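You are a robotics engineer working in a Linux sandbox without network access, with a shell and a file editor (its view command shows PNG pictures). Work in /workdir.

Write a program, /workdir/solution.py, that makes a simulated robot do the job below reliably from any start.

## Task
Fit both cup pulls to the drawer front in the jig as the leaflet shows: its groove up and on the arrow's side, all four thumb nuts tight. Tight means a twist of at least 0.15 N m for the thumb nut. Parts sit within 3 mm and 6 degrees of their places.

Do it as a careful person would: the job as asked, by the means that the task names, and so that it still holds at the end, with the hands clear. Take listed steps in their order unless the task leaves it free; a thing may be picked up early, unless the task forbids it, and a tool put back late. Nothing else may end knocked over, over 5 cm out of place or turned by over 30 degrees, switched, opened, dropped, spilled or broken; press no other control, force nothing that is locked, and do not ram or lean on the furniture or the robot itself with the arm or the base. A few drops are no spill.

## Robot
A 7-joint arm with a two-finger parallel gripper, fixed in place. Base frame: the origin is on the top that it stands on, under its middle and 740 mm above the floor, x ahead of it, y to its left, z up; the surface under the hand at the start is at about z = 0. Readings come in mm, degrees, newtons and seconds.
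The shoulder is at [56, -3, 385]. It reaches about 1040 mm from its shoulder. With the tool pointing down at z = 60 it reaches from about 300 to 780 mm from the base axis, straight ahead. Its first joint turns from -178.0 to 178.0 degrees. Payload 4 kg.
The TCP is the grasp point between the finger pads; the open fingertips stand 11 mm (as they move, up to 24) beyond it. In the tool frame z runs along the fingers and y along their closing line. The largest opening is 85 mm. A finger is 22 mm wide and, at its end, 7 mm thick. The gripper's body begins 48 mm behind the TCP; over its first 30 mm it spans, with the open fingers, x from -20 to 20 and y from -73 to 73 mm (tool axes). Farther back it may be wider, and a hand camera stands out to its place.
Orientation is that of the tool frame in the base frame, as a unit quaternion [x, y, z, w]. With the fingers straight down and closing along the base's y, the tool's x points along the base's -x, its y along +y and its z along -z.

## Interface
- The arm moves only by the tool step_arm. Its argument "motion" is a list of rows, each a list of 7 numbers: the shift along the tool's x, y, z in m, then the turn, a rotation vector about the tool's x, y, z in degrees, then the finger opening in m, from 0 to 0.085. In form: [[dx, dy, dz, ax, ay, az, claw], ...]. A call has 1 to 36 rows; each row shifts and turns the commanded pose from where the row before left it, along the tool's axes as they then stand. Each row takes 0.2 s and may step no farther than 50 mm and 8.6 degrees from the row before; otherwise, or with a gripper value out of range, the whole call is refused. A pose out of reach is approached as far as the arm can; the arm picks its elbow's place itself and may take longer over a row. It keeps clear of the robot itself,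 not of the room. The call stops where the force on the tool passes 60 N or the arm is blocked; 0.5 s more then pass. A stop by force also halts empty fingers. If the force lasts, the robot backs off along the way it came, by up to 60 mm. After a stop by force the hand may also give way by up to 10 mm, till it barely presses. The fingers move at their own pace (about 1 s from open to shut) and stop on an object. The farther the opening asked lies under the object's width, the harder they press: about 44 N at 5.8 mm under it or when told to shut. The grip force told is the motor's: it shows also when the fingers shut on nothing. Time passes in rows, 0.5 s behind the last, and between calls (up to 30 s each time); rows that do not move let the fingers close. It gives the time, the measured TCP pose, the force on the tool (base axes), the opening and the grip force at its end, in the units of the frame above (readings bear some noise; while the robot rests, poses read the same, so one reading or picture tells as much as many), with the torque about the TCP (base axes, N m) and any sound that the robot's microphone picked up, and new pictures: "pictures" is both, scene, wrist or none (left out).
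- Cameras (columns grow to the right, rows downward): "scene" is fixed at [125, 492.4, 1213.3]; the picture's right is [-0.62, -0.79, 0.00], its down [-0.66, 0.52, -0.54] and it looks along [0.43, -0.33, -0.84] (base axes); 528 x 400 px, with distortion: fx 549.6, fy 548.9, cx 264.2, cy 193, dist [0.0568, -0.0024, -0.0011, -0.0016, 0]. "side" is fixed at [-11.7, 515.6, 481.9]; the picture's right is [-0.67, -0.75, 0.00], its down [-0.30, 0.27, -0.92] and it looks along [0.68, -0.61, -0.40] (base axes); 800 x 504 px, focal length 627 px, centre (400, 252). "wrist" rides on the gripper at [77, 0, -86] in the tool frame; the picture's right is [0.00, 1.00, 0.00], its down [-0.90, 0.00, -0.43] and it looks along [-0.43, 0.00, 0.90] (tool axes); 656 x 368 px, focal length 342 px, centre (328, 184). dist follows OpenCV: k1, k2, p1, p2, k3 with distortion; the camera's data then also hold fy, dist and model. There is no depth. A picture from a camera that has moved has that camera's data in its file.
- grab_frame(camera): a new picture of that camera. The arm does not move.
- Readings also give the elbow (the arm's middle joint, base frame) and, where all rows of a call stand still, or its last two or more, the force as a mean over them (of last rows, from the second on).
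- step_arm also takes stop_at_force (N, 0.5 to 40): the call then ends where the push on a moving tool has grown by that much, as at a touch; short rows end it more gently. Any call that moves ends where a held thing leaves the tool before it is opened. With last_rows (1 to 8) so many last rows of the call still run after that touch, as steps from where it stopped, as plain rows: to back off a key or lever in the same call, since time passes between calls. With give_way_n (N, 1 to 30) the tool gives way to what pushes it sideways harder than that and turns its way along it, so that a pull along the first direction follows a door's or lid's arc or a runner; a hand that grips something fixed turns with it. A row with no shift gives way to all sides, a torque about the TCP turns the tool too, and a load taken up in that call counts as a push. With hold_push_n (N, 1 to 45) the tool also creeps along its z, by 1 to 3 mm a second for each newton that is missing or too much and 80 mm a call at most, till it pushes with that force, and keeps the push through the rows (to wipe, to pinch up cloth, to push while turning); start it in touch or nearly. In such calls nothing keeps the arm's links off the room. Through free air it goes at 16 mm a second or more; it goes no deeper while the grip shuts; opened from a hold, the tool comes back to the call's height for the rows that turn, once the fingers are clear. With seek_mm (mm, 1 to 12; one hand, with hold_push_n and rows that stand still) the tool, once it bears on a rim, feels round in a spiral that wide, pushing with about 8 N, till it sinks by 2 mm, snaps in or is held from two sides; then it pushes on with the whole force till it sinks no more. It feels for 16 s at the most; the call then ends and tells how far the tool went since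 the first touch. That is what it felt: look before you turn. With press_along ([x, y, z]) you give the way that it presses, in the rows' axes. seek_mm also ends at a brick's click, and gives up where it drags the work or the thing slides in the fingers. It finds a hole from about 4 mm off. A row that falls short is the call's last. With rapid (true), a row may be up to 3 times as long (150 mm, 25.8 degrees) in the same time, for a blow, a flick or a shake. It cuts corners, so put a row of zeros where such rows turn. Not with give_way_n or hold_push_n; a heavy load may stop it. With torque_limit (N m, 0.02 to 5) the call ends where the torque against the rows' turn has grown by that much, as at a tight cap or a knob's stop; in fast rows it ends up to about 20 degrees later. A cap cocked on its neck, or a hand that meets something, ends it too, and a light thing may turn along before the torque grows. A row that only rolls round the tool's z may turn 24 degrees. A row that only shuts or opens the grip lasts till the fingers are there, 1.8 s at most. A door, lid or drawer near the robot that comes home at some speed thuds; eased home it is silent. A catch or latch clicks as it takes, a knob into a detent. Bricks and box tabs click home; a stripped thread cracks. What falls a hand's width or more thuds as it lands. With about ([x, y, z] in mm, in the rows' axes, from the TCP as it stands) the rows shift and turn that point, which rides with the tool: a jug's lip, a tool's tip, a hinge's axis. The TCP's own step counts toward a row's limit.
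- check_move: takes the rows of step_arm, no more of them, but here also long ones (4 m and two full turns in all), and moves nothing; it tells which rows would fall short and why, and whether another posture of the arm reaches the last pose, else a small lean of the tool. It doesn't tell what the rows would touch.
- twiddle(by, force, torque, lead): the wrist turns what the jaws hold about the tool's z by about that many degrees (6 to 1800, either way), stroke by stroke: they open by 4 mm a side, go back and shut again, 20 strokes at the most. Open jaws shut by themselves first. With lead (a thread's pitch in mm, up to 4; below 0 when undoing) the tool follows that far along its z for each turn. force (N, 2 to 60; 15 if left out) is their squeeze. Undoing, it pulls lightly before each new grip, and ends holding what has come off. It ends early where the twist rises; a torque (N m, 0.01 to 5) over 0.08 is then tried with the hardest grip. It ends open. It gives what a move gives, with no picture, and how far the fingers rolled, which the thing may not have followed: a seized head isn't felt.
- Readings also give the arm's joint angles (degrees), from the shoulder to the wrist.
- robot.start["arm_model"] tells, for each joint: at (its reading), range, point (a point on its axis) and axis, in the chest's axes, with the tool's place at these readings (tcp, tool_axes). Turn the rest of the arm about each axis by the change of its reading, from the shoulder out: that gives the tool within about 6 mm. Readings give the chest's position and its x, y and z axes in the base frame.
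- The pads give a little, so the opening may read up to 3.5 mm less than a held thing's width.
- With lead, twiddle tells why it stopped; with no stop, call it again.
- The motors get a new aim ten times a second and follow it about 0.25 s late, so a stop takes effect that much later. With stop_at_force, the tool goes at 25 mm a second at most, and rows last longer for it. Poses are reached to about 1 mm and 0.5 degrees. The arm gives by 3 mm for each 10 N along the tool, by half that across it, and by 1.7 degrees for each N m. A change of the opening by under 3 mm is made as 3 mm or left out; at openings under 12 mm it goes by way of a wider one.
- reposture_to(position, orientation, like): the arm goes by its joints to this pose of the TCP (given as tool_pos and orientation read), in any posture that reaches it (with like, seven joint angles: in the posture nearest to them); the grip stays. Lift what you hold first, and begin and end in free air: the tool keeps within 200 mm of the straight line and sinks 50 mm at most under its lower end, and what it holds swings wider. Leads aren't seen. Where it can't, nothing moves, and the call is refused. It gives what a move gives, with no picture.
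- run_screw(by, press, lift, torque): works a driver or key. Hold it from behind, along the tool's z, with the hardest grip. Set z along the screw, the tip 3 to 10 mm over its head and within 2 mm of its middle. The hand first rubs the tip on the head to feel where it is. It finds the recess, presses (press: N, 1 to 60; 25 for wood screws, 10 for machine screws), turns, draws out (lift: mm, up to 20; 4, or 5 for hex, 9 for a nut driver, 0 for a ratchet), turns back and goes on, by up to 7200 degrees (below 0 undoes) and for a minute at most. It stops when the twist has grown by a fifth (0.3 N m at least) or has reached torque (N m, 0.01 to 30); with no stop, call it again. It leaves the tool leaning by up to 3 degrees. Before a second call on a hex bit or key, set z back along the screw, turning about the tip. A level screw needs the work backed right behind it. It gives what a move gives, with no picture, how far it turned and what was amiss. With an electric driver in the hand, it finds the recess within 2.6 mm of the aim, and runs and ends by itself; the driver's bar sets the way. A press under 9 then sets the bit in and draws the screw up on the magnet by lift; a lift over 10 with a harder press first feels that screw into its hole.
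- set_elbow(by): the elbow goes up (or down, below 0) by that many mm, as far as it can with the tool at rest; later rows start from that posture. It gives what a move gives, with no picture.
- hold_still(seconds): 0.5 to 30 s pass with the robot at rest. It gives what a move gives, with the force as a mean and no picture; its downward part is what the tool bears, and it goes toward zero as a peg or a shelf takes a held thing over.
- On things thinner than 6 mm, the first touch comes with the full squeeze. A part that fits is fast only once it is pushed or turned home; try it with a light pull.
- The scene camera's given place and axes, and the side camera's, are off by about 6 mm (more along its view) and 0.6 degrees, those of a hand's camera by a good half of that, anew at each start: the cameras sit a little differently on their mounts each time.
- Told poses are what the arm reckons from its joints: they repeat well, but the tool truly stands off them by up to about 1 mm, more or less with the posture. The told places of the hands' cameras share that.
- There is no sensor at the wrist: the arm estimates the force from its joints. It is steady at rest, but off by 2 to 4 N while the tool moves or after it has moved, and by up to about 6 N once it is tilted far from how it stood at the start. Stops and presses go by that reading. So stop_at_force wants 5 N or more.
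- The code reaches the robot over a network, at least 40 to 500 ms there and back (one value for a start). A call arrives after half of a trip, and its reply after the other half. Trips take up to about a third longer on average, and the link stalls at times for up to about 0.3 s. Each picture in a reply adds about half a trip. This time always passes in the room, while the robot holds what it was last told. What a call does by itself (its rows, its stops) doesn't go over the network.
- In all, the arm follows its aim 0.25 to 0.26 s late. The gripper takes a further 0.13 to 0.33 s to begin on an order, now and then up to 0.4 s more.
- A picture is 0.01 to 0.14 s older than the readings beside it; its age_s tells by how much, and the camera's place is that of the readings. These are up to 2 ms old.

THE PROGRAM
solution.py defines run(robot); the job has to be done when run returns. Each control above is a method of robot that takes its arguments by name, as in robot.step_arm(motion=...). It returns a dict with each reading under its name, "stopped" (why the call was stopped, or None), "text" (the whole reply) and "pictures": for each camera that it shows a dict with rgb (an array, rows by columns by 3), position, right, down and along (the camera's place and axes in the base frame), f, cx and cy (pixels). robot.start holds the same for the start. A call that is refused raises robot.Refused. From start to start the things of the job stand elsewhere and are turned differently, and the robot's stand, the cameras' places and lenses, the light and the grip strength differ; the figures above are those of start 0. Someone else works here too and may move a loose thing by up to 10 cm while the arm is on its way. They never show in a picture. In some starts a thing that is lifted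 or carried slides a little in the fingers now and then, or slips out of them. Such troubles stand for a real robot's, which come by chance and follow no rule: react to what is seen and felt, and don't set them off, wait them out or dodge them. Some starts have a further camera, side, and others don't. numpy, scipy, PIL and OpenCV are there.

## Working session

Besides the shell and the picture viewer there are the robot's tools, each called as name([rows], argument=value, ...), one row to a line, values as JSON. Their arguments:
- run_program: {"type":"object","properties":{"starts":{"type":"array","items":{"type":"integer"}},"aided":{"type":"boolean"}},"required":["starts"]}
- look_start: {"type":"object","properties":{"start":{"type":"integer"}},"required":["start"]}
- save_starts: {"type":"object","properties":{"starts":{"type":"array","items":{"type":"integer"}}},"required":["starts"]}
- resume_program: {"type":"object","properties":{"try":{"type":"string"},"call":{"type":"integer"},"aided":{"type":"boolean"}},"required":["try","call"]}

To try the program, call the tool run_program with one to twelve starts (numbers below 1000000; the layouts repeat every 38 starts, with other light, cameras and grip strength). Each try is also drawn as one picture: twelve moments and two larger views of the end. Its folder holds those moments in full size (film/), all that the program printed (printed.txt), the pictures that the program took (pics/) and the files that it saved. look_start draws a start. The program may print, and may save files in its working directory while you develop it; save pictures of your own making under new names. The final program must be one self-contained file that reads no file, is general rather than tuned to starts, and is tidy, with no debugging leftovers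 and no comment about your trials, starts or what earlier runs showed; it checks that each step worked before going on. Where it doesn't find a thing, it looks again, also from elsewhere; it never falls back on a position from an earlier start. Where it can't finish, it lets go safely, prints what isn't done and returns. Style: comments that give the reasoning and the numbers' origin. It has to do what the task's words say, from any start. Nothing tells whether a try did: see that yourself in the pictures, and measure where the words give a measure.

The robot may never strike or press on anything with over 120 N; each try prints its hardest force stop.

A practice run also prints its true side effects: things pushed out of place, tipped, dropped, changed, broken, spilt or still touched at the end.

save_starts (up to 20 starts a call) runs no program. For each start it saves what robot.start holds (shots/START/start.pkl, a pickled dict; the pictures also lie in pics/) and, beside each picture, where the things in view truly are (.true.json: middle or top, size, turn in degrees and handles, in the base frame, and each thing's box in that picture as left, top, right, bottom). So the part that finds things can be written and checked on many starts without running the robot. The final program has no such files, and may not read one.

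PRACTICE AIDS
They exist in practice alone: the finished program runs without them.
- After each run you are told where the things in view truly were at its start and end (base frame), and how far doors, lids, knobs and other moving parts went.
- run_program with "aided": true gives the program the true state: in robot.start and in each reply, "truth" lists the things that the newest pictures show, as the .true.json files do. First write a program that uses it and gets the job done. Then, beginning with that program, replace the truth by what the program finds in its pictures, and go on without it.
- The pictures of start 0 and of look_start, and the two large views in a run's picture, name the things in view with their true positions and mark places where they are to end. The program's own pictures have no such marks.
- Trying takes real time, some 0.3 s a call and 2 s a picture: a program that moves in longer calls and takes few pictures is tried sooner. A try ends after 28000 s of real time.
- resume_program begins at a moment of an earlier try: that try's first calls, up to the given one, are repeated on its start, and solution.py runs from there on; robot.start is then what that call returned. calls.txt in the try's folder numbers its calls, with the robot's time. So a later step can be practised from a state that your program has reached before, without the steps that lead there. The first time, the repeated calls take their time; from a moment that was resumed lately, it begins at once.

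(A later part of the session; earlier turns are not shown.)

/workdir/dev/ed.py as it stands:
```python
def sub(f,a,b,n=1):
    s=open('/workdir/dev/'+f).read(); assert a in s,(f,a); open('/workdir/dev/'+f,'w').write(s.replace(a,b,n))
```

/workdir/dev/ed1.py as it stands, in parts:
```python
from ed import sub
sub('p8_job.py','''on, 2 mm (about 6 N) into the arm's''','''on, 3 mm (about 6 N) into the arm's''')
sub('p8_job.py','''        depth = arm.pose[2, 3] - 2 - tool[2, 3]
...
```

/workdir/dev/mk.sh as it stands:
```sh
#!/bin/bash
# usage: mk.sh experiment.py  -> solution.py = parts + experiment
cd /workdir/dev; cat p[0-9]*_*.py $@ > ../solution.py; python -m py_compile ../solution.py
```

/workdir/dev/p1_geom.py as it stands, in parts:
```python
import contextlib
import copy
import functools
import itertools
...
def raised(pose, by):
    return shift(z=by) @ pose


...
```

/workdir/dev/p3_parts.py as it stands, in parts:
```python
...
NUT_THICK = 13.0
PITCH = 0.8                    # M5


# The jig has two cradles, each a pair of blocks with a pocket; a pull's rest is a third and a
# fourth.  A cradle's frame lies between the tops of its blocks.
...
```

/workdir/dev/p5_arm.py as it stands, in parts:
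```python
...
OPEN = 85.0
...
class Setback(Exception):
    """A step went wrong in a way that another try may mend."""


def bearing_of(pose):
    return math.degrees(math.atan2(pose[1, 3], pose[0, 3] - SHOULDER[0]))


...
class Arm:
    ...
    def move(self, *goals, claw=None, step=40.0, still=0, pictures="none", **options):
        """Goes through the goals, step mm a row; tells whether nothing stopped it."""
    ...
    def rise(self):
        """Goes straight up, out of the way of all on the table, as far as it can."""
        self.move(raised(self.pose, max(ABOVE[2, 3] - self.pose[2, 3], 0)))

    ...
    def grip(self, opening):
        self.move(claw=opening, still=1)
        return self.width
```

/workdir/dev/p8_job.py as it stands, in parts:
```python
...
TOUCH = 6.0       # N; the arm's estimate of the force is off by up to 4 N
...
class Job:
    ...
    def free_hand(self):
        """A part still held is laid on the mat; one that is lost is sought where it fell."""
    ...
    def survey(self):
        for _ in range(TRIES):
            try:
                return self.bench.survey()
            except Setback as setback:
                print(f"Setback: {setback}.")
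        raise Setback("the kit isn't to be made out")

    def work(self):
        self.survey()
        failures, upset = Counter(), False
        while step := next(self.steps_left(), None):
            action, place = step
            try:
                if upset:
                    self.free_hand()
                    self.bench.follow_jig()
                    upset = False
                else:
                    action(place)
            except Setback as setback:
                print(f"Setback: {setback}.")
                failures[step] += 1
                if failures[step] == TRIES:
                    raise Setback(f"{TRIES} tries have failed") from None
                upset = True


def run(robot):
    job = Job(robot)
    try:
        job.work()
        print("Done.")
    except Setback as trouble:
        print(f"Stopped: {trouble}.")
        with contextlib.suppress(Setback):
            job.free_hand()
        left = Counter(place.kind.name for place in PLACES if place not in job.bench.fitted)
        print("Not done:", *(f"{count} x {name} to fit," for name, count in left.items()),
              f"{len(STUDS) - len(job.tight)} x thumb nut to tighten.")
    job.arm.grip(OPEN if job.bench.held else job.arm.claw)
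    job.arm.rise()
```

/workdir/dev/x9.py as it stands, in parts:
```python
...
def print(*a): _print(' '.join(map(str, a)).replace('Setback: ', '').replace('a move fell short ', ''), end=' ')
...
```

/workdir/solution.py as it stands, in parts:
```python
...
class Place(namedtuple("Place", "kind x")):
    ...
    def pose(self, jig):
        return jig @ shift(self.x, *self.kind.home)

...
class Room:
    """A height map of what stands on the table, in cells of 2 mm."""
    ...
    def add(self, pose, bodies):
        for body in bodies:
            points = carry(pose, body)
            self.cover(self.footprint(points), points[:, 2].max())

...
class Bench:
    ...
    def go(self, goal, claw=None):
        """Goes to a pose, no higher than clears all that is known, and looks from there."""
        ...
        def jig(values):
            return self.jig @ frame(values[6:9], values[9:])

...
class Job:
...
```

```bash
cd /workdir/dev; cat p2_vision.py
```

```text
# ------------------------------------------------------------------ the hand camera

# The camera's nominal mount (robot data); its axes are the picture's right, down and along.
NOMINAL_MOUNT = shift(77, 0, -86) @ turn(y=-25.5) @ turn(z=90)

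# Colour weights that are high on a thing and low beside it; ANY takes an edge of any colours.
LIGHT = (0.7, 0.3, 0.0)
DARK = (-0.7, -0.3, 0.0)
STEEL = BLUE = (-1.0, 0.0, 1.0)
COPPER = (1.0, -1.5, 0.0)
ANY = (0.0, 0.0, 0.0)


def tool_pose(reply):
    """The tool's pose; a picture's axes are told more finely than the quaternion."""
    pose = np.eye(4)
    picture = (reply.get("pictures") or {}).get("wrist")
    if picture:
        axes = np.array([picture["right"], picture["down"], picture["along"]], float).T
        pose[:3, :3] = Rotation.from_matrix(axes @ NOMINAL_MOUNT[:3, :3].T).as_matrix()
    else:
        pose[:3, :3] = Rotation.from_quat(reply["orientation"]).as_matrix()
    pose[:3, 3] = reply["tool_pos"]
    return pose


def finger_boxes(opening):
    """Pad, finger and knuckle of either side as boxes in the tool frame."""
    tip, half = tip_length(opening), opening / 2
    for side in (-1, 1):
        yield box((-11, 11), (side * half, side * (half + 8)), (tip - 38, tip))
        yield box((-8, 8), (side * (half + 6), side * (half + 15)), (tip - 45, tip - 12))
        yield box((-19, 19), (side * (half - 1), side * (half + 45)), (tip - 62, tip - 43))


def hues(colours):
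    """Redness and yellowness, which don't change with the brightness.  With the mat made grey
    they are 0.3 and 0.4 on wood, 0.7 and 0.7 on copper, 0.25 and 0.75 on brass, 0 on steel."""
    logs = np.log(colours + 5.0)
    return logs[..., 0] - logs[..., 1], logs[..., 1] - logs[..., 2]


class View:
    """A picture of the hand camera with the pose that it was taken from."""

    def __init__(self, reply, mount=NOMINAL_MOUNT, balance=(1, 1, 1), margin=4):
        picture = reply["pictures"]["wrist"]
        self.rgb = picture["rgb"][..., :3].astype(np.float32) * np.float32(balance)
        self.full = 255 * balance[0]
        self.smooth = cv2.GaussianBlur(self.rgb, (0, 0), 0.7)
        self.linear = cv2.GaussianBlur((self.rgb / 255) ** 2.2, (0, 0), 0.7)
        self.focal = picture["f"]
        self.centre = np.array([picture["cx"], picture["cy"]]) - 0.5
        self.tool = tool_pose(reply)
        self.opening = reply["grip_width"]
        self.mount = mount
        self.camera = self.tool @ mount
        self.free = np.ones(self.rgb.shape[:2], np.uint8)
        for corners in finger_boxes(self.opening):
            self.hide(carry(self.tool, corners), margin)

    def glaring(self, colours):
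        """Where the red has run over, so that the hue tells nothing."""
        return colours[..., 0] > 0.95 * self.full

    def eye(self, pose):
        """The camera's place in a thing's frame."""
        return (inverse(pose) @ self.camera)[:3, 3]

    def within(self, pose):
        """The same view with a thing's frame for the base frame."""
        view = copy.copy(self)
        view.camera = inverse(pose) @ self.camera
        return view

    def pixels(self, in_camera):
        return in_camera[..., :2] / np.maximum(in_camera[..., 2:], 1.0) * self.focal + self.centre

    def project(self, points):
        return self.pixels(carry(inverse(self.camera), points))

    def shows(self, pose):
        """Whether a thing there would lie well within the picture."""
        return bool(self.usable(self.project(pose[:3, 3]), 50))

    def in_line(self, first, second):
        return np.linalg.norm(self.project(first[:3, 3]) - self.project(second[:3, 3])) < 8

    def tells_apart(self, first, second, points):
        """Whether a body looks different at two poses, by more than a fit's own error."""
        here, there = (self.project(carry(pose, points)) for pose in (first, second))
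        seen = self.usable(here) | self.usable(there)
        return seen.any() and np.linalg.norm(here - there, axis=1)[seen].mean() > 2

    def on_plane(self, pixel, z):
        """Where the ray through a pixel meets the level plane at height z; far off, if nowhere."""
        ray = self.camera[:3, :3] @ np.append((np.asarray(pixel) - self.centre) / self.focal, 1)
        return self.camera[:3, 3] + ray * (z - self.camera[2, 3]) / min(ray[2], -0.01)

    def along_sight(self, pose, rise):
        """A pose that much higher which lies at the same place in the picture."""
        sight = self.camera[:3, 3] - pose[:3, 3]
        return shift(*sight * rise / sight[2]) @ pose

    def outline(self, points):
        return cv2.convexHull(np.round(np.clip(self.project(points), -4e3, 4e3)).astype(np.int32))

    def hide(self, points, margin=3):
        """Takes what lies behind this convex body out of use."""
        hull = self.outline(points)
        cv2.fillConvexPoly(self.free, hull, 0)
        cv2.polylines(self.free, [hull], True, 0, 2 * margin)

    def usable(self, pixels, border=2):
        rows, columns = self.free.shape
        u, v = np.round(pixels[..., 0]).astype(int), np.round(pixels[..., 1]).astype(int)
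        inside = (u >= border) & (u < columns - border) & (v >= border) & (v < rows - border)
        return inside & (self.free[np.clip(v, 0, rows - 1), np.clip(u, 0, columns - 1)] > 0)

    def sample(self, pixels, image=None):
        grid = np.ascontiguousarray(pixels, np.float32).reshape(-1, pixels.shape[-2], 2)
        values = cv2.remap(self.smooth if image is None else image, grid, None,
                           cv2.INTER_LINEAR, borderMode=cv2.BORDER_REPLICATE)
        return values.reshape(pixels.shape[:-1] + values.shape[2:])

    def plan(self, middle, half, z, scale):
        """The level plane at height z as seen from above (columns along x, rows along y):
        colours, where they are valid, and the place of the first pixel."""
        half = np.broadcast_to(half, 2)
        xs, ys = (m + np.arange(-h, h, 1 / scale) for m, h in zip(middle, half))
        points = np.stack([*np.meshgrid(xs, ys), np.full((len(ys), len(xs)), z)], -1)
        pixels = self.project(points)
        return self.sample(pixels), self.usable(pixels), np.array([xs[0], ys[0]])


# ------------------------------------------------------------------ fitting edge models
# An edge model is an array with a row for each sample: point, direction and colour weights.
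# Seen from the camera, the thing lies to the left of the direction.

# How many pixels far an edge is sought, round by round, after a good or a rough guess.
NEAR = (6, 4, 2.5, 1.5)
FAR = (12, 9, 6, 4, 2.5, 1.5)


def line(a, b, tone, step=2.0, trim=1.0):
    a, b = np.asarray(a, float), np.asarray(b, float)
    length = np.linalg.norm(b - a)
    along = np.linspace(trim, length - trim, max(2, round(length / step)))[:, None]
    direction = (b - a) / length
    return np.hstack([a + along * direction, np.tile([*direction, *tone], (len(along), 1))])


def polygon(corners, z, tone, step=2.0, skip=()):
    """The sides of a level face whose corners run counterclockwise."""
    count = len(corners)
    return np.vstack([line((*corners[i], z), (*corners[(i + 1) % count], z), tone, step)
                      for i in range(count) if i not in skip])


def circle(x, y, z, radius, tone, count=24, start=0.0, span=360.0):
    angle = np.radians(start + (np.arange(count) + 0.5) * span / count)
    cos, sin, one = np.cos(angle), np.sin(angle), np.ones(count)
    return np.column_stack([x + radius * cos, y + radius * sin, z * one, -sin, cos, 0 * one,
                            np.outer(one, tone)])


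def silhouette(body, eye, tone, step=2.0):
    """The outline of a convex body (a cloud of points) as seen from the eye."""
    corners = body[cv2.convexHull(as_seen(body, body, eye), returnPoints=False)[:, 0]]
    sides = np.roll(corners, -1, 0) - corners
    lengths = np.linalg.norm(sides, axis=1)
    ends = np.cumsum(lengths)
    count = round(ends[-1] / step)
    along = (np.arange(count) + 0.5) * ends[-1] / count
    side = np.searchsorted(ends, along)
    direction = sides[side] / lengths[side, None]
    points = corners[side] + direction * (along - ends[side] + lengths[side])[:, None]
    return np.hstack([points, direction, np.tile(tone, (count, 1))])


def as_seen(points, body, eye):
    """Points in the plane through the body that faces the eye."""
    back = eye - body.mean(0)
    distance = np.linalg.norm(back)
    axes = Rotation.align_vectors([back], [(0, 0, 1)])[0].as_matrix()
    local = (points - eye) @ axes
    return np.float32(local[:, :2] * distance / np.maximum(-local[:, 2:], 1.0))


def beside(edges, body, eye, margin=1.0):
    """The edges that the eye doesn't see in line with a convex body."""
    hull = cv2.convexHull(as_seen(body, body, eye))[:, 0]
    sides = np.roll(hull, -1, 0) - hull
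    outward = sides[:, ::-1] * (1, -1) / np.linalg.norm(sides, axis=1, keepdims=True)
    outside = as_seen(edges[:, :3], body, eye) @ outward.T - (hull * outward).sum(1)
    return edges[outside.max(1) > margin]


def turned_body(x, y, *rings):
    """A body that is round about an upright axis, from its radius at some heights."""
    return np.vstack([circle(x, y, z, radius, ANY, 36)[:, :3] for radius, z in rings])


def moved(pose, edges):
    return np.hstack([carry(pose, edges[:, :3]), edges[:, 3:6] @ pose[:3, :3].T, edges[:, 6:]])


def find_edges(view, to_camera, edges, reach):
    """Looks across each model edge, up to reach pixels far, for the picture's edge.  Gives
    the samples in sight, the pixels found, their normals and the contrast there."""
    seen = moved(to_camera, edges)
    at = view.pixels(seen[:, :3])
    along = view.pixels(seen[:, :3] + 0.1 * seen[:, 3:6]) - at
    along /= np.linalg.norm(along, axis=1, keepdims=True) + 1e-9
    inward = np.column_stack([along[:, 1], -along[:, 0]])
    keep = (seen[:, 2] > 20) & view.usable(at + 2 * inward) & view.usable(at - 2 * inward)
    edges, at, along, inward = edges[keep], at[keep], along[keep], inward[keep]
    if not len(edges):
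        return edges, at, inward, np.zeros(0)
    steps = np.arange(-reach - 2.5, reach + 2.51, 0.5)
    across = at[:, None] + steps[None, :, None] * inward[:, None]
    profile = sum(view.sample(across + k * along[:, None]) for k in (-1, 0, 1)) / 3
    rise = profile[:, 4:] - profile[:, :-4]
    tone = edges[:, 6:]
    slope = np.where(tone.any(1)[:, None], np.einsum("nsc,nc->ns", rise, tone),
                     np.linalg.norm(rise, axis=2) / 1.7)
    # Contrast is what exceeds the grain, against the brightness nearby; so it holds in shadow.
    slope = (slope - 2.5) / (profile.mean((1, 2))[:, None] + 15)
    steps = steps[2:-2]
    peak = (slope[:, 3:-3] >= slope[:, 2:-4]) & (slope[:, 3:-3] >= slope[:, 4:-2])
    contrast = np.where(peak, np.clip(slope[:, 3:-3], 0, None), 0)
    best = np.argmax(contrast * np.exp(-0.5 * (steps[3:-3] / reach) ** 2), 1)
    rows = np.arange(len(edges))
    # The lens blurs light, not picture values: the edge's middle is found in linear light.
    light = sum(view.sample(across + k * along[:, None], view.linear) for k in (-1, 0, 1))
    window = (light[:, 4:] - light[:, :-4])[rows[:, None], best[:, None] + np.arange(7)]
    window = np.einsum("nsc,nc->ns", window, window[:, 3])
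    top = np.argmax(window[:, 1:-1], 1) + 1
    before, middle, after = (window[rows, top + k] for k in (-1, 0, 1))
    fine = np.clip((after - before) / np.maximum(2 * middle - before - after, 1e-12), -1, 1)
    offset = steps[best + top] + 0.25 * fine
    return edges, at + offset[:, None] * inward, inward, contrast[rows, best]


def fit(groups, spread, reaches, faint=0.05):
    """Robust least squares of edge models on pictures.  A group is a view, a model (an array,
    or a function of the camera's place in the model's frame) and a function that gives the
    model's pose in the camera's frame from the unknowns.  These start at zero and are
    expected within spread.  Gives the unknowns and, for each group, how many samples are in
    sight and how many of them lie within a pixel of an edge."""
    spread = np.asarray(spread, float)
    unknown = np.zeros(len(spread))
    for reach in reaches:
        found = []
        for view, model, place in groups:
            pose = place(unknown)
            edges = model(inverse(pose)[:3, 3]) if callable(model) else model
            found.append(find_edges(view, pose, edges, reach))

        def misses(values):
            return [((view.pixels(carry(place(values), edges[:, :3])) - at) * normal).sum(1)
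                    for (view, _, place), (edges, at, normal, _) in zip(groups, found)]

        trust = np.clip(np.concatenate([f[3] for f in found]) / faint - 0.5, 0, 2) / 2
        miss = np.concatenate(misses(unknown))
        slopes = np.column_stack([(np.concatenate(misses(unknown + 1e-3 * step)) - miss) / 1e-3
                                  for step in np.diag(spread)])
        change = np.zeros(len(spread))
        for width in (reach, reach / 2, reach / 3, reach / 3, reach / 3):
            weight = trust / (1 + ((miss + slopes @ change) / width) ** 2) ** 2
            weighted = slopes.T * weight
            change = -np.linalg.solve(weighted @ slopes + np.eye(len(spread)),
                                      weighted @ miss + unknown / spread)
        unknown = unknown + change * spread
    support = [(len(miss), int(np.sum((np.abs(miss) < 1.0) & (f[3] > faint))))
               for miss, f in zip(misses(unknown), found)]
    return unknown, support


def fit_pose(views, model, guess, spread, reaches=NEAR, axes=None):
    """Fits a thing's pose; spread is the room along and about its own axes, or the given ones.
    Gives the pose, the share of the samples in sight that agree, and how many do."""
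    axes = guess if axes is None else axes
    last = inverse(axes) @ guess

    def placer(first):
        return lambda values: first @ frame(values[:3], values[3:]) @ last

    values, support = fit([(view, model, placer(inverse(view.camera) @ axes)) for view in views],
                          np.maximum(spread, 1e-4), reaches)
    in_sight, agree = np.sum(support, 0)
    return placer(axes)(values), agree / max(in_sight, 1), agree


def merit(found):
    _, share, count = found
    return share * count
```

```bash
cd /workdir/dev; cat > /tmp/e.py <<'E'
from ed import sub
sub('p1_geom.py','''import contextlib
import copy
''','''"""Fits two cup pulls to a drawer front in a jig, in the leaflet's order: the pulls go into the
jig's pockets, the front over their studs, and then a washer and a thumb nut on each stud.

All is found with the hand camera, by fitting the edges of the parts' shapes to its pictures; the
jig serves to calibrate it.  Each part is measured from two sides, taken, measured again in the
hand, felt into its seat and then looked at once more.  A part that doesn't sit, has slipped out
or has been moved is sought and taken anew, by way of the mat if it has to be turned over.
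"""
import contextlib
import copy
''')
sub('p5_arm.py','''    """A step went wrong in a way that another try may mend."""
''','''    """A step went wrong in a way that another try may mend."""


# A picture in which a shape has no outline may make a fit break down; that is tried again too.
MISHAPS = (Setback, ArithmeticError, ValueError, cv2.error)
''')
sub('p8_job.py','''                return self.bench.survey()
            except Setback as setback:''','''                return self.bench.survey()
            except MISHAPS as setback:''')
sub('p8_job.py','''                    action(place)
            except Setback as setback:''','''                    action(place)
            except MISHAPS as setback:''')
sub('p8_job.py','''                upset = True

''','''                upset = True

    def withdraw(self):
        """Leaves the hand clear.  A part that can't be laid on the mat is set down where it is."""
        arm = self.arm
        with contextlib.suppress(*MISHAPS):
            self.free_hand()
        if self.bench.held:
            arm.move(raised(arm.pose, -arm.pose[2, 3]), step=4, stop_at_force=TOUCH)
            arm.grip(self.bench.held.grip.opening)
        arm.rise()

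''')
sub('p8_job.py','''        print(f"Stopped: {trouble}.")
        with contextlib.suppress(Setback):
            job.free_hand()
''','''        print(f"Stopped: {trouble}.")
''')
sub('p8_job.py','''    job.arm.grip(OPEN if job.bench.held else job.arm.claw)
    job.arm.rise()''','''    job.withdraw()''')
sub('p3_parts.py','''PITCH = 0.8                    # M5


''','''PITCH = 0.8                    # M5

''')
E
PYTHONPATH=.:$PYTHONPATH python /tmp/e.py; ./mk.sh; awk 'length>100' ../solution.py; tail -32 ../solution.py; python -m pyflakes ../solution.py 2>&1 | head; python - <<'E'
import ast,re,collections
src=open('/workdir/solution.py').read(); T=ast.parse(src)
names=set()
for n in ast.walk(T):
    if isinstance(n,(ast.FunctionDef,ast.ClassDef)): names.add(n.name)
    elif isinstance(n,ast.Name) and isinstance(n.ctx,ast.Store): names.add(n.id)
    elif isinstance(n,ast.Attribute) and isinstance(n.ctx,ast.Store): names.add(n.attr)
used=collections.Counter()
for n in ast.walk(T):
    if isinstance(n,ast.Name) and isinstance(n.ctx,ast.Load): used[n.id]+=1
    elif isinstance(n,ast.Attribute) and isinstance(n.ctx,ast.Load): used[n.attr]+=1
print('unused',[n for n in names if not used[n]])
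# unused args
for f in ast.walk(T):
    if isinstance(f,ast.FunctionDef):
        L={n.id for n in ast.walk(f) if isinstance(n,ast.Name)}
        u=[a.arg for a in f.args.args if a.arg not in L and a.arg!='self']
        if u: print(f.name,u)
print(re.findall(r'\n\n\n\n',src).__len__(), len(src.splitlines()))
E
grep -n -i -E "start [0-9]|trial|earlier run|debug|truth|open\(" ../solution.py; grep -n -B1 -A3 "^# -----" ../solution.py | head -60
```

```text
                    upset = False
                else:
                    action(place)
            except MISHAPS as setback:
                print(f"Setback: {setback}.")
                failures[step] += 1
                if failures[step] == TRIES:
                    raise Setback(f"{TRIES} tries have failed") from None
                upset = True

    def withdraw(self):
        """Leaves the hand clear.  A part that can't be laid on the mat is set down where it is."""
        arm = self.arm
        with contextlib.suppress(*MISHAPS):
            self.free_hand()
        if self.bench.held:
            arm.move(raised(arm.pose, -arm.pose[2, 3]), step=4, stop_at_force=TOUCH)
            arm.grip(self.bench.held.grip.opening)
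        arm.rise()


def run(robot):
    job = Job(robot)
    try:
        job.work()
        print("Done.")
    except Setback as trouble:
        print(f"Stopped: {trouble}.")
        left = Counter(place.kind.name for place in PLACES if place not in job.bench.fitted)
        print("Not done:", *(f"{count} x {name} to fit," for name, count in left.items()),
              f"{len(STUDS) - len(job.tight)} x thumb nut to tighten.")
    job.withdraw()
python3.13: No module named pyflakes
unused ['__str__', '_', 'run', '__init__']
find_dropped ['view', 'jig']
has_colour ['view', 'pose']
1 2040
21-
22:# ------------------------------------------------------------------ poses (mm, degrees)
23-
24-def frame(at=(0, 0, 0), turn=(0, 0, 0)):
25-    """A 4 x 4 pose from a position and a rotation vector."""
--
127-
128:# ------------------------------------------------------------------ the hand camera
129-
130-# The camera's nominal mount (robot data); its axes are the picture's right, down and along.
131-NOMINAL_MOUNT = shift(77, 0, -86) @ turn(y=-25.5) @ turn(z=90)
--
262-
263:# ------------------------------------------------------------------ fitting edge models
264-# An edge model is an array with a row for each sample: point, direction and colour weights.
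265-# Seen from the camera, the thing lies to the left of the direction.
266-
--
427-
428:# ------------------------------------------------------------------ the kit's shapes
429-# Sizes were measured in calibrated pictures.  The jig's frame lies on the table under its
430-# middle, with x along it and y towards the arrow.
431-
--
553-
554:# ------------------------------------------------------------------ finding things in a picture
555-
556-def best_matches(layers, origin, scale, pattern, yaws):
557-    """Turns and slides a pattern (a function of x and y that gives a value for each layer)
--
775-
776:# ------------------------------------------------------------------ the arm
777-
778-OPEN = 85.0
779-# The links' lengths, from the robot's arm model.
--
944-
945:# ------------------------------------------------------------------ the kinds of parts
946-
947-# The tool's pose in the part's frame, the width between the pads, the opening to come with,
948-# how far back along the tool the way in begins, and how much this grip is disliked.
--
1409-
1410:# ------------------------------------------------------------------ looking and getting about
1411-
1412-# A part in the hand: its kind, the grip, and the tool's pose in its frame.
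1413-Held = namedtuple("Held", "kind grip tool")
--
1699-
1700:# ------------------------------------------------------------------ the job
1701-
1702-TRIES = 8         # at each step
1703-MOVES = 5         # of a part in one try: a nut that lies upside down needs three
```

```bash
cd /workdir/dev; python - <<'E'
import re,glob
for f in sorted(glob.glob('p[0-9]*_*.py')):
    s=open(f).read()
    body=re.sub(r'\n{4,}','\n\n\n',s.strip('\n'))+'\n'
    open(f,'w').write(body if f.startswith('p1') else '\n\n'+body)
E
cat > x16.py <<'E'

TRIES = 1
def _insert(self, place, end):
    self.bench.go(raised(end @ self.bench.held.tool, 30))
    if self.bench.jig[0, 3] > 625:
        print('(no room)'); Room.spare_poses = lambda s, k: iter(())
    raise ValueError('injected')
Job.insert = _insert
E
./mk.sh x16.py; python - <<'E'
import re
print(len(re.findall(r'\n\n\n\n',open('/workdir/solution.py').read())))
E
```

```text
0
```

run_program(starts=[1,4], aided=true)

```text
start 1: the program ran to its end; ended at 97 s after 25 calls; force stops 0; side effects: none; picture: runs/049_start1/film.png
truly, at the start (base frame, mm): drawer front middle [650.0, -93.0, 27.0], turned -180.0 degrees; copper cup pull middle [915.0, -40.0, 41.0], turned -180.0 degrees; copper cup pull middle [915.0, 75.0, 41.0], turned -180.0 degrees; thick washer middle [415.0, -60.0, 19.0], turned -180.0 degrees; thick washer middle [355.0, -60.0, 19.0], turned -180.0 degrees; thick washer middle [415.0, -5.0, 19.0], turned -180.0 degrees; thick washer middle [355.0, -5.0, 19.0], turned -180.0 degrees; thumb nut middle [415.0, 65.0, 16.0], turned 180.0 degrees; thumb nut middle [355.0, 65.0, 16.0], turned 180.0 degrees; thumb nut middle [398.0, 141.0, 16.0], turned -94.0 degrees; thumb nut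 middle [355.0, 125.0, 16.0], turned 180.0 degrees; drawer leaflet middle [688.0, -314.0, 133.0], turned 178.0 degrees
truly, at the end (base frame, mm): drawer front middle [650.0, -93.0, 27.0], turned 180.0 degrees; copper cup pull middle [725.0, 10.0, 57.0], turned 180.0 degrees; copper cup pull middle [915.0, 75.0, 41.0], turned -180.0 degrees; thick washer middle [415.0, -60.0, 19.0], turned -180.0 degrees; thick washer middle [355.0, -60.0, 19.0], turned -180.0 degrees; thick washer middle [415.0, -5.0, 19.0], turned -180.0 degrees; thick washer middle [355.0, -5.0, 19.0], turned -180.0 degrees; thumb nut middle [415.0, 65.0, 16.0], turned -180.0 degrees; thumb nut middle [355.0, 65.0, 16.0], turned -180.0 degrees; thumb nut middle [398.0, 141.0, 16.0], turned -94.0 degrees; thumb nut middle [355.0, 125.0, 16.0], turned -180.0 degrees; pull jig middle [650.0, 10.0, 32.0], turned -180.0 degrees; drawer project board middle [650.0, 30.0, 19.0], turned -180.0 degrees; drawer leaflet middle [688.0, -314.0, 133.0], turned 178.0 degrees
(no room)
Setback: injected.
Stopped: 1 tries have failed.
Not done: 2 x pull to fit, 1 x drawer front to fit, 4 x washer to fit, 4 x thumb nut to fit, 4 x thumb nut to tighten.

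start 4: the program ran to its end; ended at 105 s after 28 calls; force stops 0; side effects: none; picture: runs/049_start4/film.png
truly, at the start (base frame, mm): drawer front middle [600.0, -193.0, 27.0], turned -180.0 degrees; copper cup pull middle [865.0, -140.0, 41.0], turned -180.0 degrees; copper cup pull middle [865.0, -25.0, 41.0], turned -180.0 degrees; thick washer middle [365.0, -160.0, 19.0], turned -180.0 degrees; thick washer middle [305.0, -160.0, 19.0], turned -180.0 degrees; thick washer middle [365.0, -105.0, 19.0], turned -180.0 degrees; thick washer middle [305.0, -105.0, 19.0], turned -180.0 degrees; thumb nut middle [365.0, -35.0, 16.0], turned 180.0 degrees; thumb nut middle [305.0, -35.0, 16.0], turned 180.0 degrees; thumb nut middle [365.0, 25.0, 16.0], turned 180.0 degrees; thumb nut middle [305.0, 25.0, 16.0], turned 180.0 degrees; drawer leaflet middle [596.0, -410.0, 133.0], turned 162.0 degrees
truly, at the end (base frame, mm): drawer front middle [600.0, -193.0, 27.0], turned 180.0 degrees; copper cup pull middle [706.0, 0.0, 30.0], turned -172.0 degrees; copper cup pull middle [865.0, -25.0, 41.0], turned 180.0 degrees; thick washer middle [365.0, -160.0, 19.0], turned 180.0 degrees; thick washer middle [305.0, -160.0, 19.0], turned 180.0 degrees; thick washer middle [365.0, -105.0, 19.0], turned 180.0 degrees; thick washer middle [305.0, -105.0, 19.0], turned 180.0 degrees; thumb nut middle [365.0, -35.0, 16.0], turned 180.0 degrees; thumb nut middle [305.0, -35.0, 16.0], turned 180.0 degrees; thumb nut middle [365.0, 25.0, 16.0], turned 180.0 degrees; thumb nut middle [305.0, 25.0, 16.0], turned 180.0 degrees; pull jig middle [600.0, -90.0, 32.0], turned -180.0 degrees; drawer project board middle [600.0, -70.0, 19.0], turned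 -180.0 degrees
Setback: injected.
Stopped: 1 tries have failed.
Not done: 2 x pull to fit, 1 x drawer front to fit, 4 x washer to fit, 4 x thumb nut to fit, 4 x thumb nut to tighten.
```

```bash
cd /workdir/dev; ./mk.sh; cp ../solution.py old/final_a.py; tail -3 ../solution.py; md5sum ../solution.py
```

```text
        print("Not done:", *(f"{count} x {name} to fit," for name, count in left.items()),
              f"{len(STUDS) - len(job.tight)} x thumb nut to tighten.")
    job.withdraw()
272d86543cf4d8275e3123df5be59202  ../solution.py
```

run_program(starts=[124,125,126,127,128,129,130,131,132,133,134,135])

```text
start 124: the program ran to its end; ended at 1631 s after 322 calls; force stops 0; side effects: none; picture: runs/050_start124/film.png
truly, at the start (base frame, mm): drawer front middle [600.0, -193.0, 27.0], turned -180.0 degrees; copper cup pull middle [865.0, -140.0, 41.0], turned -180.0 degrees; copper cup pull middle [865.0, -25.0, 41.0], turned -180.0 degrees; thick washer middle [365.0, -160.0, 19.0], turned -180.0 degrees; thick washer middle [305.0, -160.0, 19.0], turned -180.0 degrees; thick washer middle [365.0, -105.0, 19.0], turned -180.0 degrees; thick washer middle [305.0, -105.0, 19.0], turned -180.0 degrees; thumb nut middle [382.0, -18.0, 16.0], turned 133.0 degrees; thumb nut middle [305.0, -35.0, 16.0], turned 180.0 degrees; thumb nut middle [365.0, 25.0, 16.0], turned 180.0 degrees; thumb nut middle [305.0, 25.0, 16.0], turned 180.0 degrees; pull jig middle [600.0, -90.0, 32.0], turned -180.0 degrees; drawer project board middle [600.0, -70.0, 19.0], turned -180.0 degrees
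truly, at the end (base frame, mm): drawer front middle [601.0, -91.0, 63.0], turned -180.0 degrees; copper cup pull middle [675.0, -90.0, 57.0], turned 180.0 degrees; copper cup pull middle [525.0, -90.0, 57.0], turned 180.0 degrees; thick washer middle [643.0, -96.0, 72.0], turned -178.0 degrees; thick washer middle [493.0, -97.0, 72.0], turned 162.0 degrees; thick washer middle [707.0, -96.0, 72.0], turned -175.0 degrees; thick washer middle [557.0, -97.0, 72.0], turned -174.0 degrees; thumb nut middle [707.0, -96.0, 80.0], turned 101.0 degrees; thumb nut middle [493.0, -96.0, 80.0], turned 148.0 degrees; thumb nut middle [643.0, -96.0, 80.0], turned 136.0 degrees; thumb nut middle [557.0, -97.0, 80.0], turned 151.0 degrees; pull jig middle [600.0, -90.0, 32.0], turned 180.0 degrees; drawer project board middle [600.0, -70.0, 19.0], turned 180.0 degrees
Setback: a move fell short (stopped in row 11: the held thing left the tool; the commanded pose is now the measured one).
Done.

start 125: the program ran to its end; ended at 1461 s after 294 calls; force stops 0; side effects: none; picture: runs/050_start125/film.png
truly, at the start (base frame, mm): drawer front middle [650.0, -193.0, 27.0], turned -180.0 degrees; copper cup pull middle [915.0, -140.0, 41.0], turned -180.0 degrees; copper cup pull middle [915.0, -25.0, 41.0], turned -180.0 degrees; thick washer middle [415.0, -160.0, 19.0], turned -180.0 degrees; thick washer middle [355.0, -160.0, 19.0], turned -180.0 degrees; thick washer middle [415.0, -105.0, 19.0], turned -180.0 degrees; thick washer middle [355.0, -105.0, 19.0], turned -180.0 degrees; thumb nut middle [428.0, -44.0, 16.0], turned -107.0 degrees; thumb nut middle [355.0, -35.0, 16.0], turned 180.0 degrees; thumb nut middle [415.0, 25.0, 16.0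], turned 180.0 degrees; thumb nut middle [367.0, 29.0, 16.0], turned -78.0 degrees; pull jig middle [650.0, -90.0, 32.0], turned -180.0 degrees; drawer project board middle [650.0, -70.0, 19.0], turned -180.0 degrees
truly, at the end (base frame, mm): drawer front middle [651.0, -91.0, 63.0], turned -180.0 degrees; copper cup pull middle [725.0, -90.0, 57.0], turned 179.0 degrees; copper cup pull middle [575.0, -90.0, 57.0], turned 180.0 degrees; thick washer middle [693.0, -95.0, 72.0], turned 172.0 degrees; thick washer middle [544.0, -96.0, 72.0], turned 165.0 degrees; thick washer middle [757.0, -96.0, 72.0], turned 165.0 degrees; thick washer middle [608.0, -96.0, 72.0], turned -178.0 degrees; thumb nut middle [757.0, -96.0, 80.0], turned -131.0 degrees; thumb nut middle [607.0, -96.0, 80.0], turned 148.0 degrees; thumb nut middle [693.0, -96.0, 80.0], turned 143.0 degrees; thumb nut middle [543.0, -96.0, 80.0], turned -115.0 degrees; pull jig middle [650.0, -90.0, 32.0], turned 180.0 degrees; drawer project board middle [650.0, -70.0, 19.0], turned 180.0 degrees
Done.

start 126: the program ran to its end; ended at 1573 s after 305 calls; force stops 0; side effects: none; picture: runs/050_start126/film.png
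truly, at the start (base frame, mm): drawer front middle [600.0, -143.0, 27.0], turned -180.0 degrees; copper cup pull middle [865.0, -90.0, 41.0], turned -180.0 degrees; copper cup pull middle [865.0, 25.0, 41.0], turned -180.0 degrees; thick washer middle [365.0, -110.0, 19.0], turned -180.0 degrees; thick washer middle [305.0, -110.0, 19.0], turned -180.0 degrees; thick washer middle [365.0, -55.0, 19.0], turned -180.0 degrees; thick washer middle [305.0, -55.0, 19.0], turned -180.0 degrees; thumb nut middle [355.0, 33.0, 16.0], turned -133.0 degrees; thumb nut middle [305.0, 15.0, 16.0], turned 180.0 degrees; thumb nut middle [365.0, 75.0, 16.0], turned 180.0 degrees; thumb nut middle [288.0, 73.0, 16.0], turned -34.0 degrees; pull jig middle [600.0, -40.0, 32.0], turned -180.0 degrees; drawer project board middle [600.0, -20.0, 19.0], turned -180.0 degrees
truly, at the end (base frame, mm): drawer front middle [600.0, -40.0, 63.0], turned -180.0 degrees; copper cup pull middle [674.0, -40.0, 57.0], turned 179.0 degrees; copper cup pull middle [525.0, -39.0, 57.0], turned 180.0 degrees; thick washer middle [643.0, -45.0, 72.0], turned 163.0 degrees; thick washer middle [493.0, -45.0, 72.0], turned -180.0 degrees; thick washer middle [707.0, -46.0, 72.0], turned -173.0 degrees; thick washer middle [557.0, -46.0, 72.0], turned -146.0 degrees; thumb nut middle [642.0, -46.0, 80.0], turned -163.0 degrees; thumb nut middle [493.0, -45.0, 80.0], turned 151.0 degrees; thumb nut middle [706.0, -46.0, 80.0], turned 105.0 degrees; thumb nut middle [557.0, -45.0, 80.0], turned -74.0 degrees; pull jig middle [600.0, -40.0, 32.0], turned 180.0 degrees; drawer project board middle [600.0, -20.0, 19.0], turned 180.0 degrees
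Done.

start 127: the program ran to its end; ended at 1579 s after 303 calls; force stops 0; side effects: none; picture: runs/050_start127/film.png
truly, at the start (base frame, mm): drawer front middle [600.0, -143.0, 27.0], turned -180.0 degrees; copper cup pull middle [865.0, -90.0, 41.0], turned -180.0 degrees; copper cup pull middle [865.0, 25.0, 41.0], turned -180.0 degrees; thick washer middle [365.0, -110.0, 19.0], turned -180.0 degrees; thick washer middle [305.0, -110.0, 19.0], turned -180.0 degrees; thick washer middle [365.0, -55.0, 19.0], turned -180.0 degrees; thick washer middle [305.0, -55.0, 19.0], turned -180.0 degrees; thumb nut middle [365.0, 15.0, 16.0], turned 180.0 degrees; thumb nut middle [305.0, 15.0, 16.0], turned 180.0 degrees; thumb nut middle [365.0, 75.0, 16.0], turned 180.0 degrees; thumb nut middle [305.0, 75.0, 16.0], turned 180.0 degrees; pull jig middle [600.0, -40.0, 32.0], turned -180.0 degrees; drawer project board middle [600.0, -20.0, 19.0], turned -180.0 degrees; drawer leaflet middle [611.0, -338.0, 133.0], turned 176.0 degrees
truly, at the end (base frame, mm): drawer front middle [601.0, -40.0, 63.0], turned -180.0 degrees; copper cup pull middle [674.0, -40.0, 57.0], turned -180.0 degrees; copper cup pull middle [524.0, -40.0, 57.0], turned -180.0 degrees; thick washer middle [643.0, -46.0, 72.0], turned -174.0 degrees; thick washer middle [493.0, -46.0, 72.0], turned 176.0 degrees; thick washer middle [707.0, -46.0, 72.0], turned 180.0 degrees; thick washer middle [557.0, -46.0, 72.0], turned -171.0 degrees; thumb nut middle [706.0, -46.0, 80.0], turned 151.0 degrees; thumb nut middle [642.0, -46.0, 80.0], turned 149.0 degrees; thumb nut middle [492.0, -46.0, 80.0], turned 138.0 degrees; thumb nut middle [556.0, -46.0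, 80.0], turned 137.0 degrees; pull jig middle [600.0, -40.0, 32.0], turned 180.0 degrees; drawer project board middle [600.0, -20.0, 19.0], turned 180.0 degrees
Done.

start 128: the program ran to its end; ended at 1490 s after 295 calls; force stops 0; side effects: none; picture: runs/050_start128/film.png
truly, at the start (base frame, mm): drawer front middle [600.0, -143.0, 27.0], turned -180.0 degrees; copper cup pull middle [865.0, -90.0, 41.0], turned -180.0 degrees; copper cup pull middle [865.0, 25.0, 41.0], turned -180.0 degrees; thick washer middle [365.0, -110.0, 19.0], turned -180.0 degrees; thick washer middle [305.0, -110.0, 19.0], turned -180.0 degrees; thick washer middle [365.0, -55.0, 19.0], turned -180.0 degrees; thick washer middle [305.0, -55.0, 19.0], turned -180.0 degrees; thumb nut middle [365.0, 15.0, 16.0], turned 180.0 degrees; thumb nut middle [305.0, 15.0, 16.0], turned 180.0 degrees; thumb nut middle [365.0, 75.0, 16.0], turned 180.0 degrees; thumb nut middle [305.0, 75.0, 16.0], turned 180.0 degrees; drawer leaflet middle [473.0, -364.0, 133.0], turned -162.0 degrees
truly, at the end (base frame, mm): drawer front middle [600.0, -40.0, 63.0], turned -179.0 degrees; copper cup pull middle [674.0, -39.0, 57.0], turned -180.0 degrees; copper cup pull middle [524.0, -40.0, 57.0], turned 180.0 degrees; thick washer middle [643.0, -45.0, 72.0], turned -180.0 degrees; thick washer middle [493.0, -46.0, 72.0], turned -165.0 degrees; thick washer middle [707.0, -45.0, 72.0], turned 179.0 degrees; thick washer middle [557.0, -46.0, 72.0], turned -168.0 degrees; thumb nut middle [706.0, -45.0, 80.0], turned 147.0 degrees; thumb nut middle [556.0, -46.0, 80.0], turned 150.0 degrees; thumb nut middle [642.0, -46.0, 80.0], turned 134.0 degrees; thumb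 nut middle [492.0, -46.0, 80.0], turned 134.0 degrees; pull jig middle [600.0, -40.0, 32.0], turned 180.0 degrees; drawer project board middle [600.0, -20.0, 19.0], turned 180.0 degrees
Done.

start 129: the program ran to its end; ended at 1548 s after 305 calls; force stops 0; side effects: none; picture: runs/050_start129/film.png
truly, at the start (base frame, mm): drawer front middle [650.0, -193.0, 27.0], turned -180.0 degrees; copper cup pull middle [915.0, -140.0, 41.0], turned -180.0 degrees; copper cup pull middle [915.0, -25.0, 41.0], turned -180.0 degrees; thick washer middle [415.0, -160.0, 19.0], turned -180.0 degrees; thick washer middle [355.0, -160.0, 19.0], turned -180.0 degrees; thick washer middle [415.0, -105.0, 19.0], turned -180.0 degrees; thick washer middle [355.0, -105.0, 19.0], turned -180.0 degrees; thumb nut middle [415.0, -35.0, 16.0], turned 180.0 degrees; thumb nut middle [355.0, -35.0, 16.0], turned 180.0 degrees; thumb nut middle [415.0, 25.0, 16.0], turned 180.0 degrees; thumb nut middle [337.0, 11.0, 16.0], turned -161.0 degrees
truly, at the end (base frame, mm): drawer front middle [651.0, -91.0, 63.0], turned 180.0 degrees; copper cup pull middle [725.0, -91.0, 57.0], turned 180.0 degrees; copper cup pull middle [575.0, -90.0, 57.0], turned 179.0 degrees; thick washer middle [693.0, -96.0, 72.0], turned 180.0 degrees; thick washer middle [543.0, -97.0, 72.0], turned 176.0 degrees; thick washer middle [757.0, -97.0, 72.0], turned 180.0 degrees; thick washer middle [607.0, -97.0, 72.0], turned 173.0 degrees; thumb nut middle [757.0, -97.0, 80.0], turned 150.0 degrees; thumb nut middle [607.0, -97.0, 80.0], turned 164.0 degrees; thumb nut middle [693.0, -97.0, 80.0], turned 151.0 degrees; thumb nut middle [543.0, -96.0, 80.0], turned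 162.0 degrees; pull jig middle [650.0, -90.0, 32.0], turned 180.0 degrees; drawer project board middle [650.0, -70.0, 19.0], turned 180.0 degrees
Done.

start 130: the simulator could not run this start; take another

start 131: the program ran to its end; ended at 1550 s after 294 calls; force stops 0; side effects: none; picture: runs/050_start131/film.png
truly, at the start (base frame, mm): drawer front middle [650.0, -193.0, 27.0], turned -180.0 degrees; copper cup pull middle [915.0, -140.0, 41.0], turned -180.0 degrees; copper cup pull middle [915.0, -25.0, 41.0], turned -180.0 degrees; thick washer middle [415.0, -160.0, 19.0], turned -180.0 degrees; thick washer middle [355.0, -160.0, 19.0], turned -180.0 degrees; thick washer middle [415.0, -105.0, 19.0], turned -180.0 degrees; thick washer middle [355.0, -105.0, 19.0], turned -180.0 degrees; thumb nut middle [415.0, -35.0, 16.0], turned 180.0 degrees; thumb nut middle [355.0, -35.0, 16.0], turned 180.0 degrees; thumb nut middle [399.0, 36.0, 16.0], turned -154.0 degrees; thumb nut middle [342.0, 23.0, 16.0], turned -19.0 degrees; pull jig middle [650.0, -90.0, 32.0], turned -180.0 degrees; drawer project board middle [650.0, -70.0, 19.0], turned -180.0 degrees; drawer leaflet middle [745.0, -400.0, 133.0], turned -175.0 degrees
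truly, at the end (base frame, mm): drawer front middle [650.0, -90.0, 63.0], turned -180.0 degrees; copper cup pull middle [724.0, -90.0, 57.0], turned 180.0 degrees; copper cup pull middle [574.0, -90.0, 57.0], turned 179.0 degrees; thick washer middle [693.0, -97.0, 72.0], turned 167.0 degrees; thick washer middle [543.0, -96.0, 72.0], turned -168.0 degrees; thick washer middle [756.0, -96.0, 72.0], turned 166.0 degrees; thick washer middle [607.0, -96.0, 72.0], turned 178.0 degrees; thumb nut middle [756.0, -96.0, 80.0], turned 149.0 degrees; thumb nut middle [606.0, -96.0, 80.0], turned 149.0 degrees; thumb nut middle [692.0, -96.0, 80.0], turned 175.0 degrees; thumb nut middle [542.0, -95.0, 80.0], turned -62.0 degrees; pull jig middle [650.0, -90.0, 32.0], turned 180.0 degrees; drawer project board middle [650.0, -70.0, 19.0], turned 180.0 degrees
Done.

start 132: the program ran to its end; ended at 1550 s after 312 calls; force stops 0; side effects: none; picture: runs/050_start132/film.png
truly, at the start (base frame, mm): drawer front middle [600.0, -193.0, 27.0], turned -180.0 degrees; copper cup pull middle [865.0, -140.0, 41.0], turned -180.0 degrees; copper cup pull middle [865.0, -25.0, 41.0], turned -180.0 degrees; thick washer middle [365.0, -160.0, 19.0], turned -180.0 degrees; thick washer middle [305.0, -160.0, 19.0], turned -180.0 degrees; thick washer middle [365.0, -105.0, 19.0], turned -180.0 degrees; thick washer middle [305.0, -105.0, 19.0], turned -180.0 degrees; thumb nut middle [365.0, -35.0, 16.0], turned 180.0 degrees; thumb nut middle [305.0, -35.0, 16.0], turned 180.0 degrees; thumb nut middle [365.0, 25.0, 16.0], turned 180.0 degrees; thumb nut middle [303.0, 10.0, 16.0], turned -90.0 degrees; pull jig middle [600.0, -90.0, 32.0],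 turned -180.0 degrees; drawer project board middle [600.0, -70.0, 19.0], turned -180.0 degrees; drawer leaflet middle [575.0, -418.0, 133.0], turned 166.0 degrees
truly, at the end (base frame, mm): drawer front middle [601.0, -91.0, 63.0], turned 180.0 degrees; copper cup pull middle [675.0, -91.0, 57.0], turned 180.0 degrees; copper cup pull middle [525.0, -90.0, 57.0], turned 180.0 degrees; thick washer middle [643.0, -97.0, 72.0], turned 176.0 degrees; thick washer middle [494.0, -96.0, 72.0], turned 167.0 degrees; thick washer middle [707.0, -97.0, 72.0], turned 165.0 degrees; thick washer middle [558.0, -96.0, 72.0], turned 165.0 degrees; thumb nut middle [707.0, -97.0, 80.0], turned 142.0 degrees; thumb nut middle [557.0, -96.0, 80.0], turned 140.0 degrees; thumb nut middle [643.0, -96.0, 80.0], turned 133.0 degrees; thumb nut middle [493.0, -95.0, 80.0], turned -132.0 degrees; pull jig middle [600.0, -90.0, 32.0], turned 180.0 degrees; drawer project board middle [600.0, -70.0, 19.0], turned 180.0 degrees
Done.

start 133: the program ran to its end; ended at 1606 s after 309 calls; force stops 0; side effects: none; picture: runs/050_start133/film.png
truly, at the start (base frame, mm): drawer front middle [650.0, -43.0, 27.0], turned -180.0 degrees; copper cup pull middle [915.0, 10.0, 41.0], turned -180.0 degrees; copper cup pull middle [915.0, 125.0, 41.0], turned -180.0 degrees; thick washer middle [415.0, -10.0, 19.0], turned -180.0 degrees; thick washer middle [355.0, -10.0, 19.0], turned -180.0 degrees; thick washer middle [415.0, 45.0, 19.0], turned -180.0 degrees; thick washer middle [355.0, 45.0, 19.0], turned -180.0 degrees; thumb nut middle [415.0, 115.0, 16.0], turned 180.0 degrees; thumb nut middle [355.0, 115.0, 16.0], turned 180.0 degrees; thumb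 nut middle [415.0, 175.0, 16.0], turned 180.0 degrees; thumb nut middle [355.0, 175.0, 16.0], turned 180.0 degrees; drawer leaflet middle [587.0, -238.0, 133.0], turned -170.0 degrees; pull jig middle [650.0, 60.0, 32.0], turned -180.0 degrees; drawer project board middle [650.0, 80.0, 19.0], turned -180.0 degrees
truly, at the end (base frame, mm): drawer front middle [649.0, 59.0, 63.0], turned -180.0 degrees; copper cup pull middle [724.0, 60.0, 57.0], turned 180.0 degrees; copper cup pull middle [574.0, 59.0, 57.0], turned 179.0 degrees; thick washer middle [693.0, 53.0, 72.0], turned -179.0 degrees; thick washer middle [543.0, 53.0, 72.0], turned 178.0 degrees; thick washer middle [757.0, 53.0, 72.0], turned -178.0 degrees; thick washer middle [607.0, 53.0, 72.0], turned -179.0 degrees; thumb nut middle [756.0, 54.0, 80.0], turned 133.0 degrees; thumb nut middle [606.0, 53.0, 80.0], turned 130.0 degrees; thumb nut middle [692.0, 54.0, 80.0], turned 122.0 degrees; thumb nut middle [542.0, 54.0, 80.0], turned 169.0 degrees; pull jig middle [650.0, 59.0, 32.0], turned 180.0 degrees; drawer project board middle [650.0, 80.0, 19.0], turned 180.0 degrees
Setback: a move fell short (stopped in row 10: the held thing left the tool; the commanded pose is now the measured one).
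Done.

start 134: the program ran to its end; ended at 1600 s after 287 calls; force stops 0; side effects: none; picture: runs/050_start134/film.png
truly, at the start (base frame, mm): drawer front middle [600.0, -143.0, 27.0], turned -180.0 degrees; copper cup pull middle [865.0, -90.0, 41.0], turned -180.0 degrees; copper cup pull middle [865.0, 25.0, 41.0], turned -180.0 degrees; thick washer middle [365.0, -110.0, 19.0], turned -180.0 degrees; thick washer middle [305.0, -110.0, 19.0], turned -180.0 degrees; thick washer middle [365.0, -55.0, 19.0], turned -180.0 degrees; thick washer middle [305.0, -55.0, 19.0], turned -180.0 degrees; thumb nut middle [365.0, 15.0, 16.0], turned 180.0 degrees; thumb nut middle [305.0, 15.0, 16.0], turned 180.0 degrees; thumb nut middle [365.0, 75.0, 16.0], turned 180.0 degrees; thumb nut middle [305.0, 75.0, 16.0], turned 180.0 degrees; pull jig middle [600.0, -40.0, 32.0], turned -180.0 degrees; drawer project board middle [600.0, -20.0, 19.0], turned -180.0 degrees; drawer leaflet middle [677.0, -368.0, 133.0], turned -165.0 degrees
truly, at the end (base frame, mm): drawer front middle [600.0, -40.0, 63.0], turned -180.0 degrees; copper cup pull middle [675.0, -41.0, 57.0], turned -180.0 degrees; copper cup pull middle [524.0, -40.0, 57.0], turned 180.0 degrees; thick washer middle [643.0, -46.0, 72.0], turned 165.0 degrees; thick washer middle [492.0, -46.0, 72.0], turned 162.0 degrees; thick washer middle [707.0, -46.0, 72.0], turned 165.0 degrees; thick washer middle [557.0, -47.0, 72.0], turned 159.0 degrees; thumb nut middle [707.0, -46.0, 80.0], turned 135.0 degrees; thumb nut middle [556.0, -46.0, 80.0], turned 136.0 degrees; thumb nut middle [643.0, -47.0, 80.0], turned 121.0 degrees; thumb nut middle [492.0, -46.0, 80.0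], turned 119.0 degrees; pull jig middle [600.0, -40.0, 32.0], turned 180.0 degrees; drawer project board middle [600.0, -20.0, 19.0], turned 180.0 degrees
Done.

start 135: the program ran to its end; ended at 1495 s after 291 calls; force stops 0; side effects: none; picture: runs/050_start135/film.png
truly, at the start (base frame, mm): drawer front middle [600.0, -193.0, 27.0], turned -180.0 degrees; copper cup pull middle [865.0, -140.0, 41.0], turned -180.0 degrees; copper cup pull middle [865.0, -25.0, 41.0], turned -180.0 degrees; thick washer middle [365.0, -160.0, 19.0], turned -180.0 degrees; thick washer middle [305.0, -160.0, 19.0], turned -180.0 degrees; thick washer middle [365.0, -105.0, 19.0], turned -180.0 degrees; thick washer middle [305.0, -105.0, 19.0], turned -180.0 degrees; thumb nut middle [365.0, -35.0, 16.0], turned 180.0 degrees; thumb nut middle [305.0, -35.0, 16.0], turned 180.0 degrees; thumb nut middle [365.0, 25.0, 16.0], turned 180.0 degrees; thumb nut middle [300.0, 14.0, 16.0], turned 81.0 degrees; drawer leaflet middle [568.0, -390.0, 133.0], turned -175.0 degrees
truly, at the end (base frame, mm): drawer front middle [600.0, -91.0, 63.0], turned 180.0 degrees; copper cup pull middle [674.0, -90.0, 57.0], turned 180.0 degrees; copper cup pull middle [524.0, -90.0, 57.0], turned 179.0 degrees; thick washer middle [642.0, -97.0, 72.0], turned -180.0 degrees; thick washer middle [492.0, -96.0, 72.0], turned 176.0 degrees; thick washer middle [706.0, -97.0, 72.0], turned 178.0 degrees; thick washer middle [557.0, -96.0, 72.0], turned -178.0 degrees; thumb nut middle [706.0, -96.0, 80.0], turned 151.0 degrees; thumb nut middle [492.0, -96.0, 80.0], turned 152.0 degrees; thumb nut middle [642.0, -96.0, 80.0], turned 151.0 degrees; thumb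 nut middle [556.0, -96.0, 80.0], turned 49.0 degrees; pull jig middle [600.0, -90.0, 32.0], turned 180.0 degrees; drawer project board middle [600.0, -70.0, 19.0], turned 180.0 degrees
Done.
```

```bash
cd /workdir/runs; ls -d 050_*; ls -la 050_start130 2>/dev/null; tail -5 050_start130/calls.txt 2>/dev/null; cat 050_start130/printed.txt 2>/dev/null; ls 050_start124; for s in 124 133; do grep -c twiddle 050_start$s/calls.txt; done
```

```text
050_start124
050_start125
050_start126
050_start127
050_start128
050_start129
050_start131
050_start132
050_start133
050_start134
050_start135
calls.txt
film
film.png
pics
printed.txt
solution.py
16
16
```

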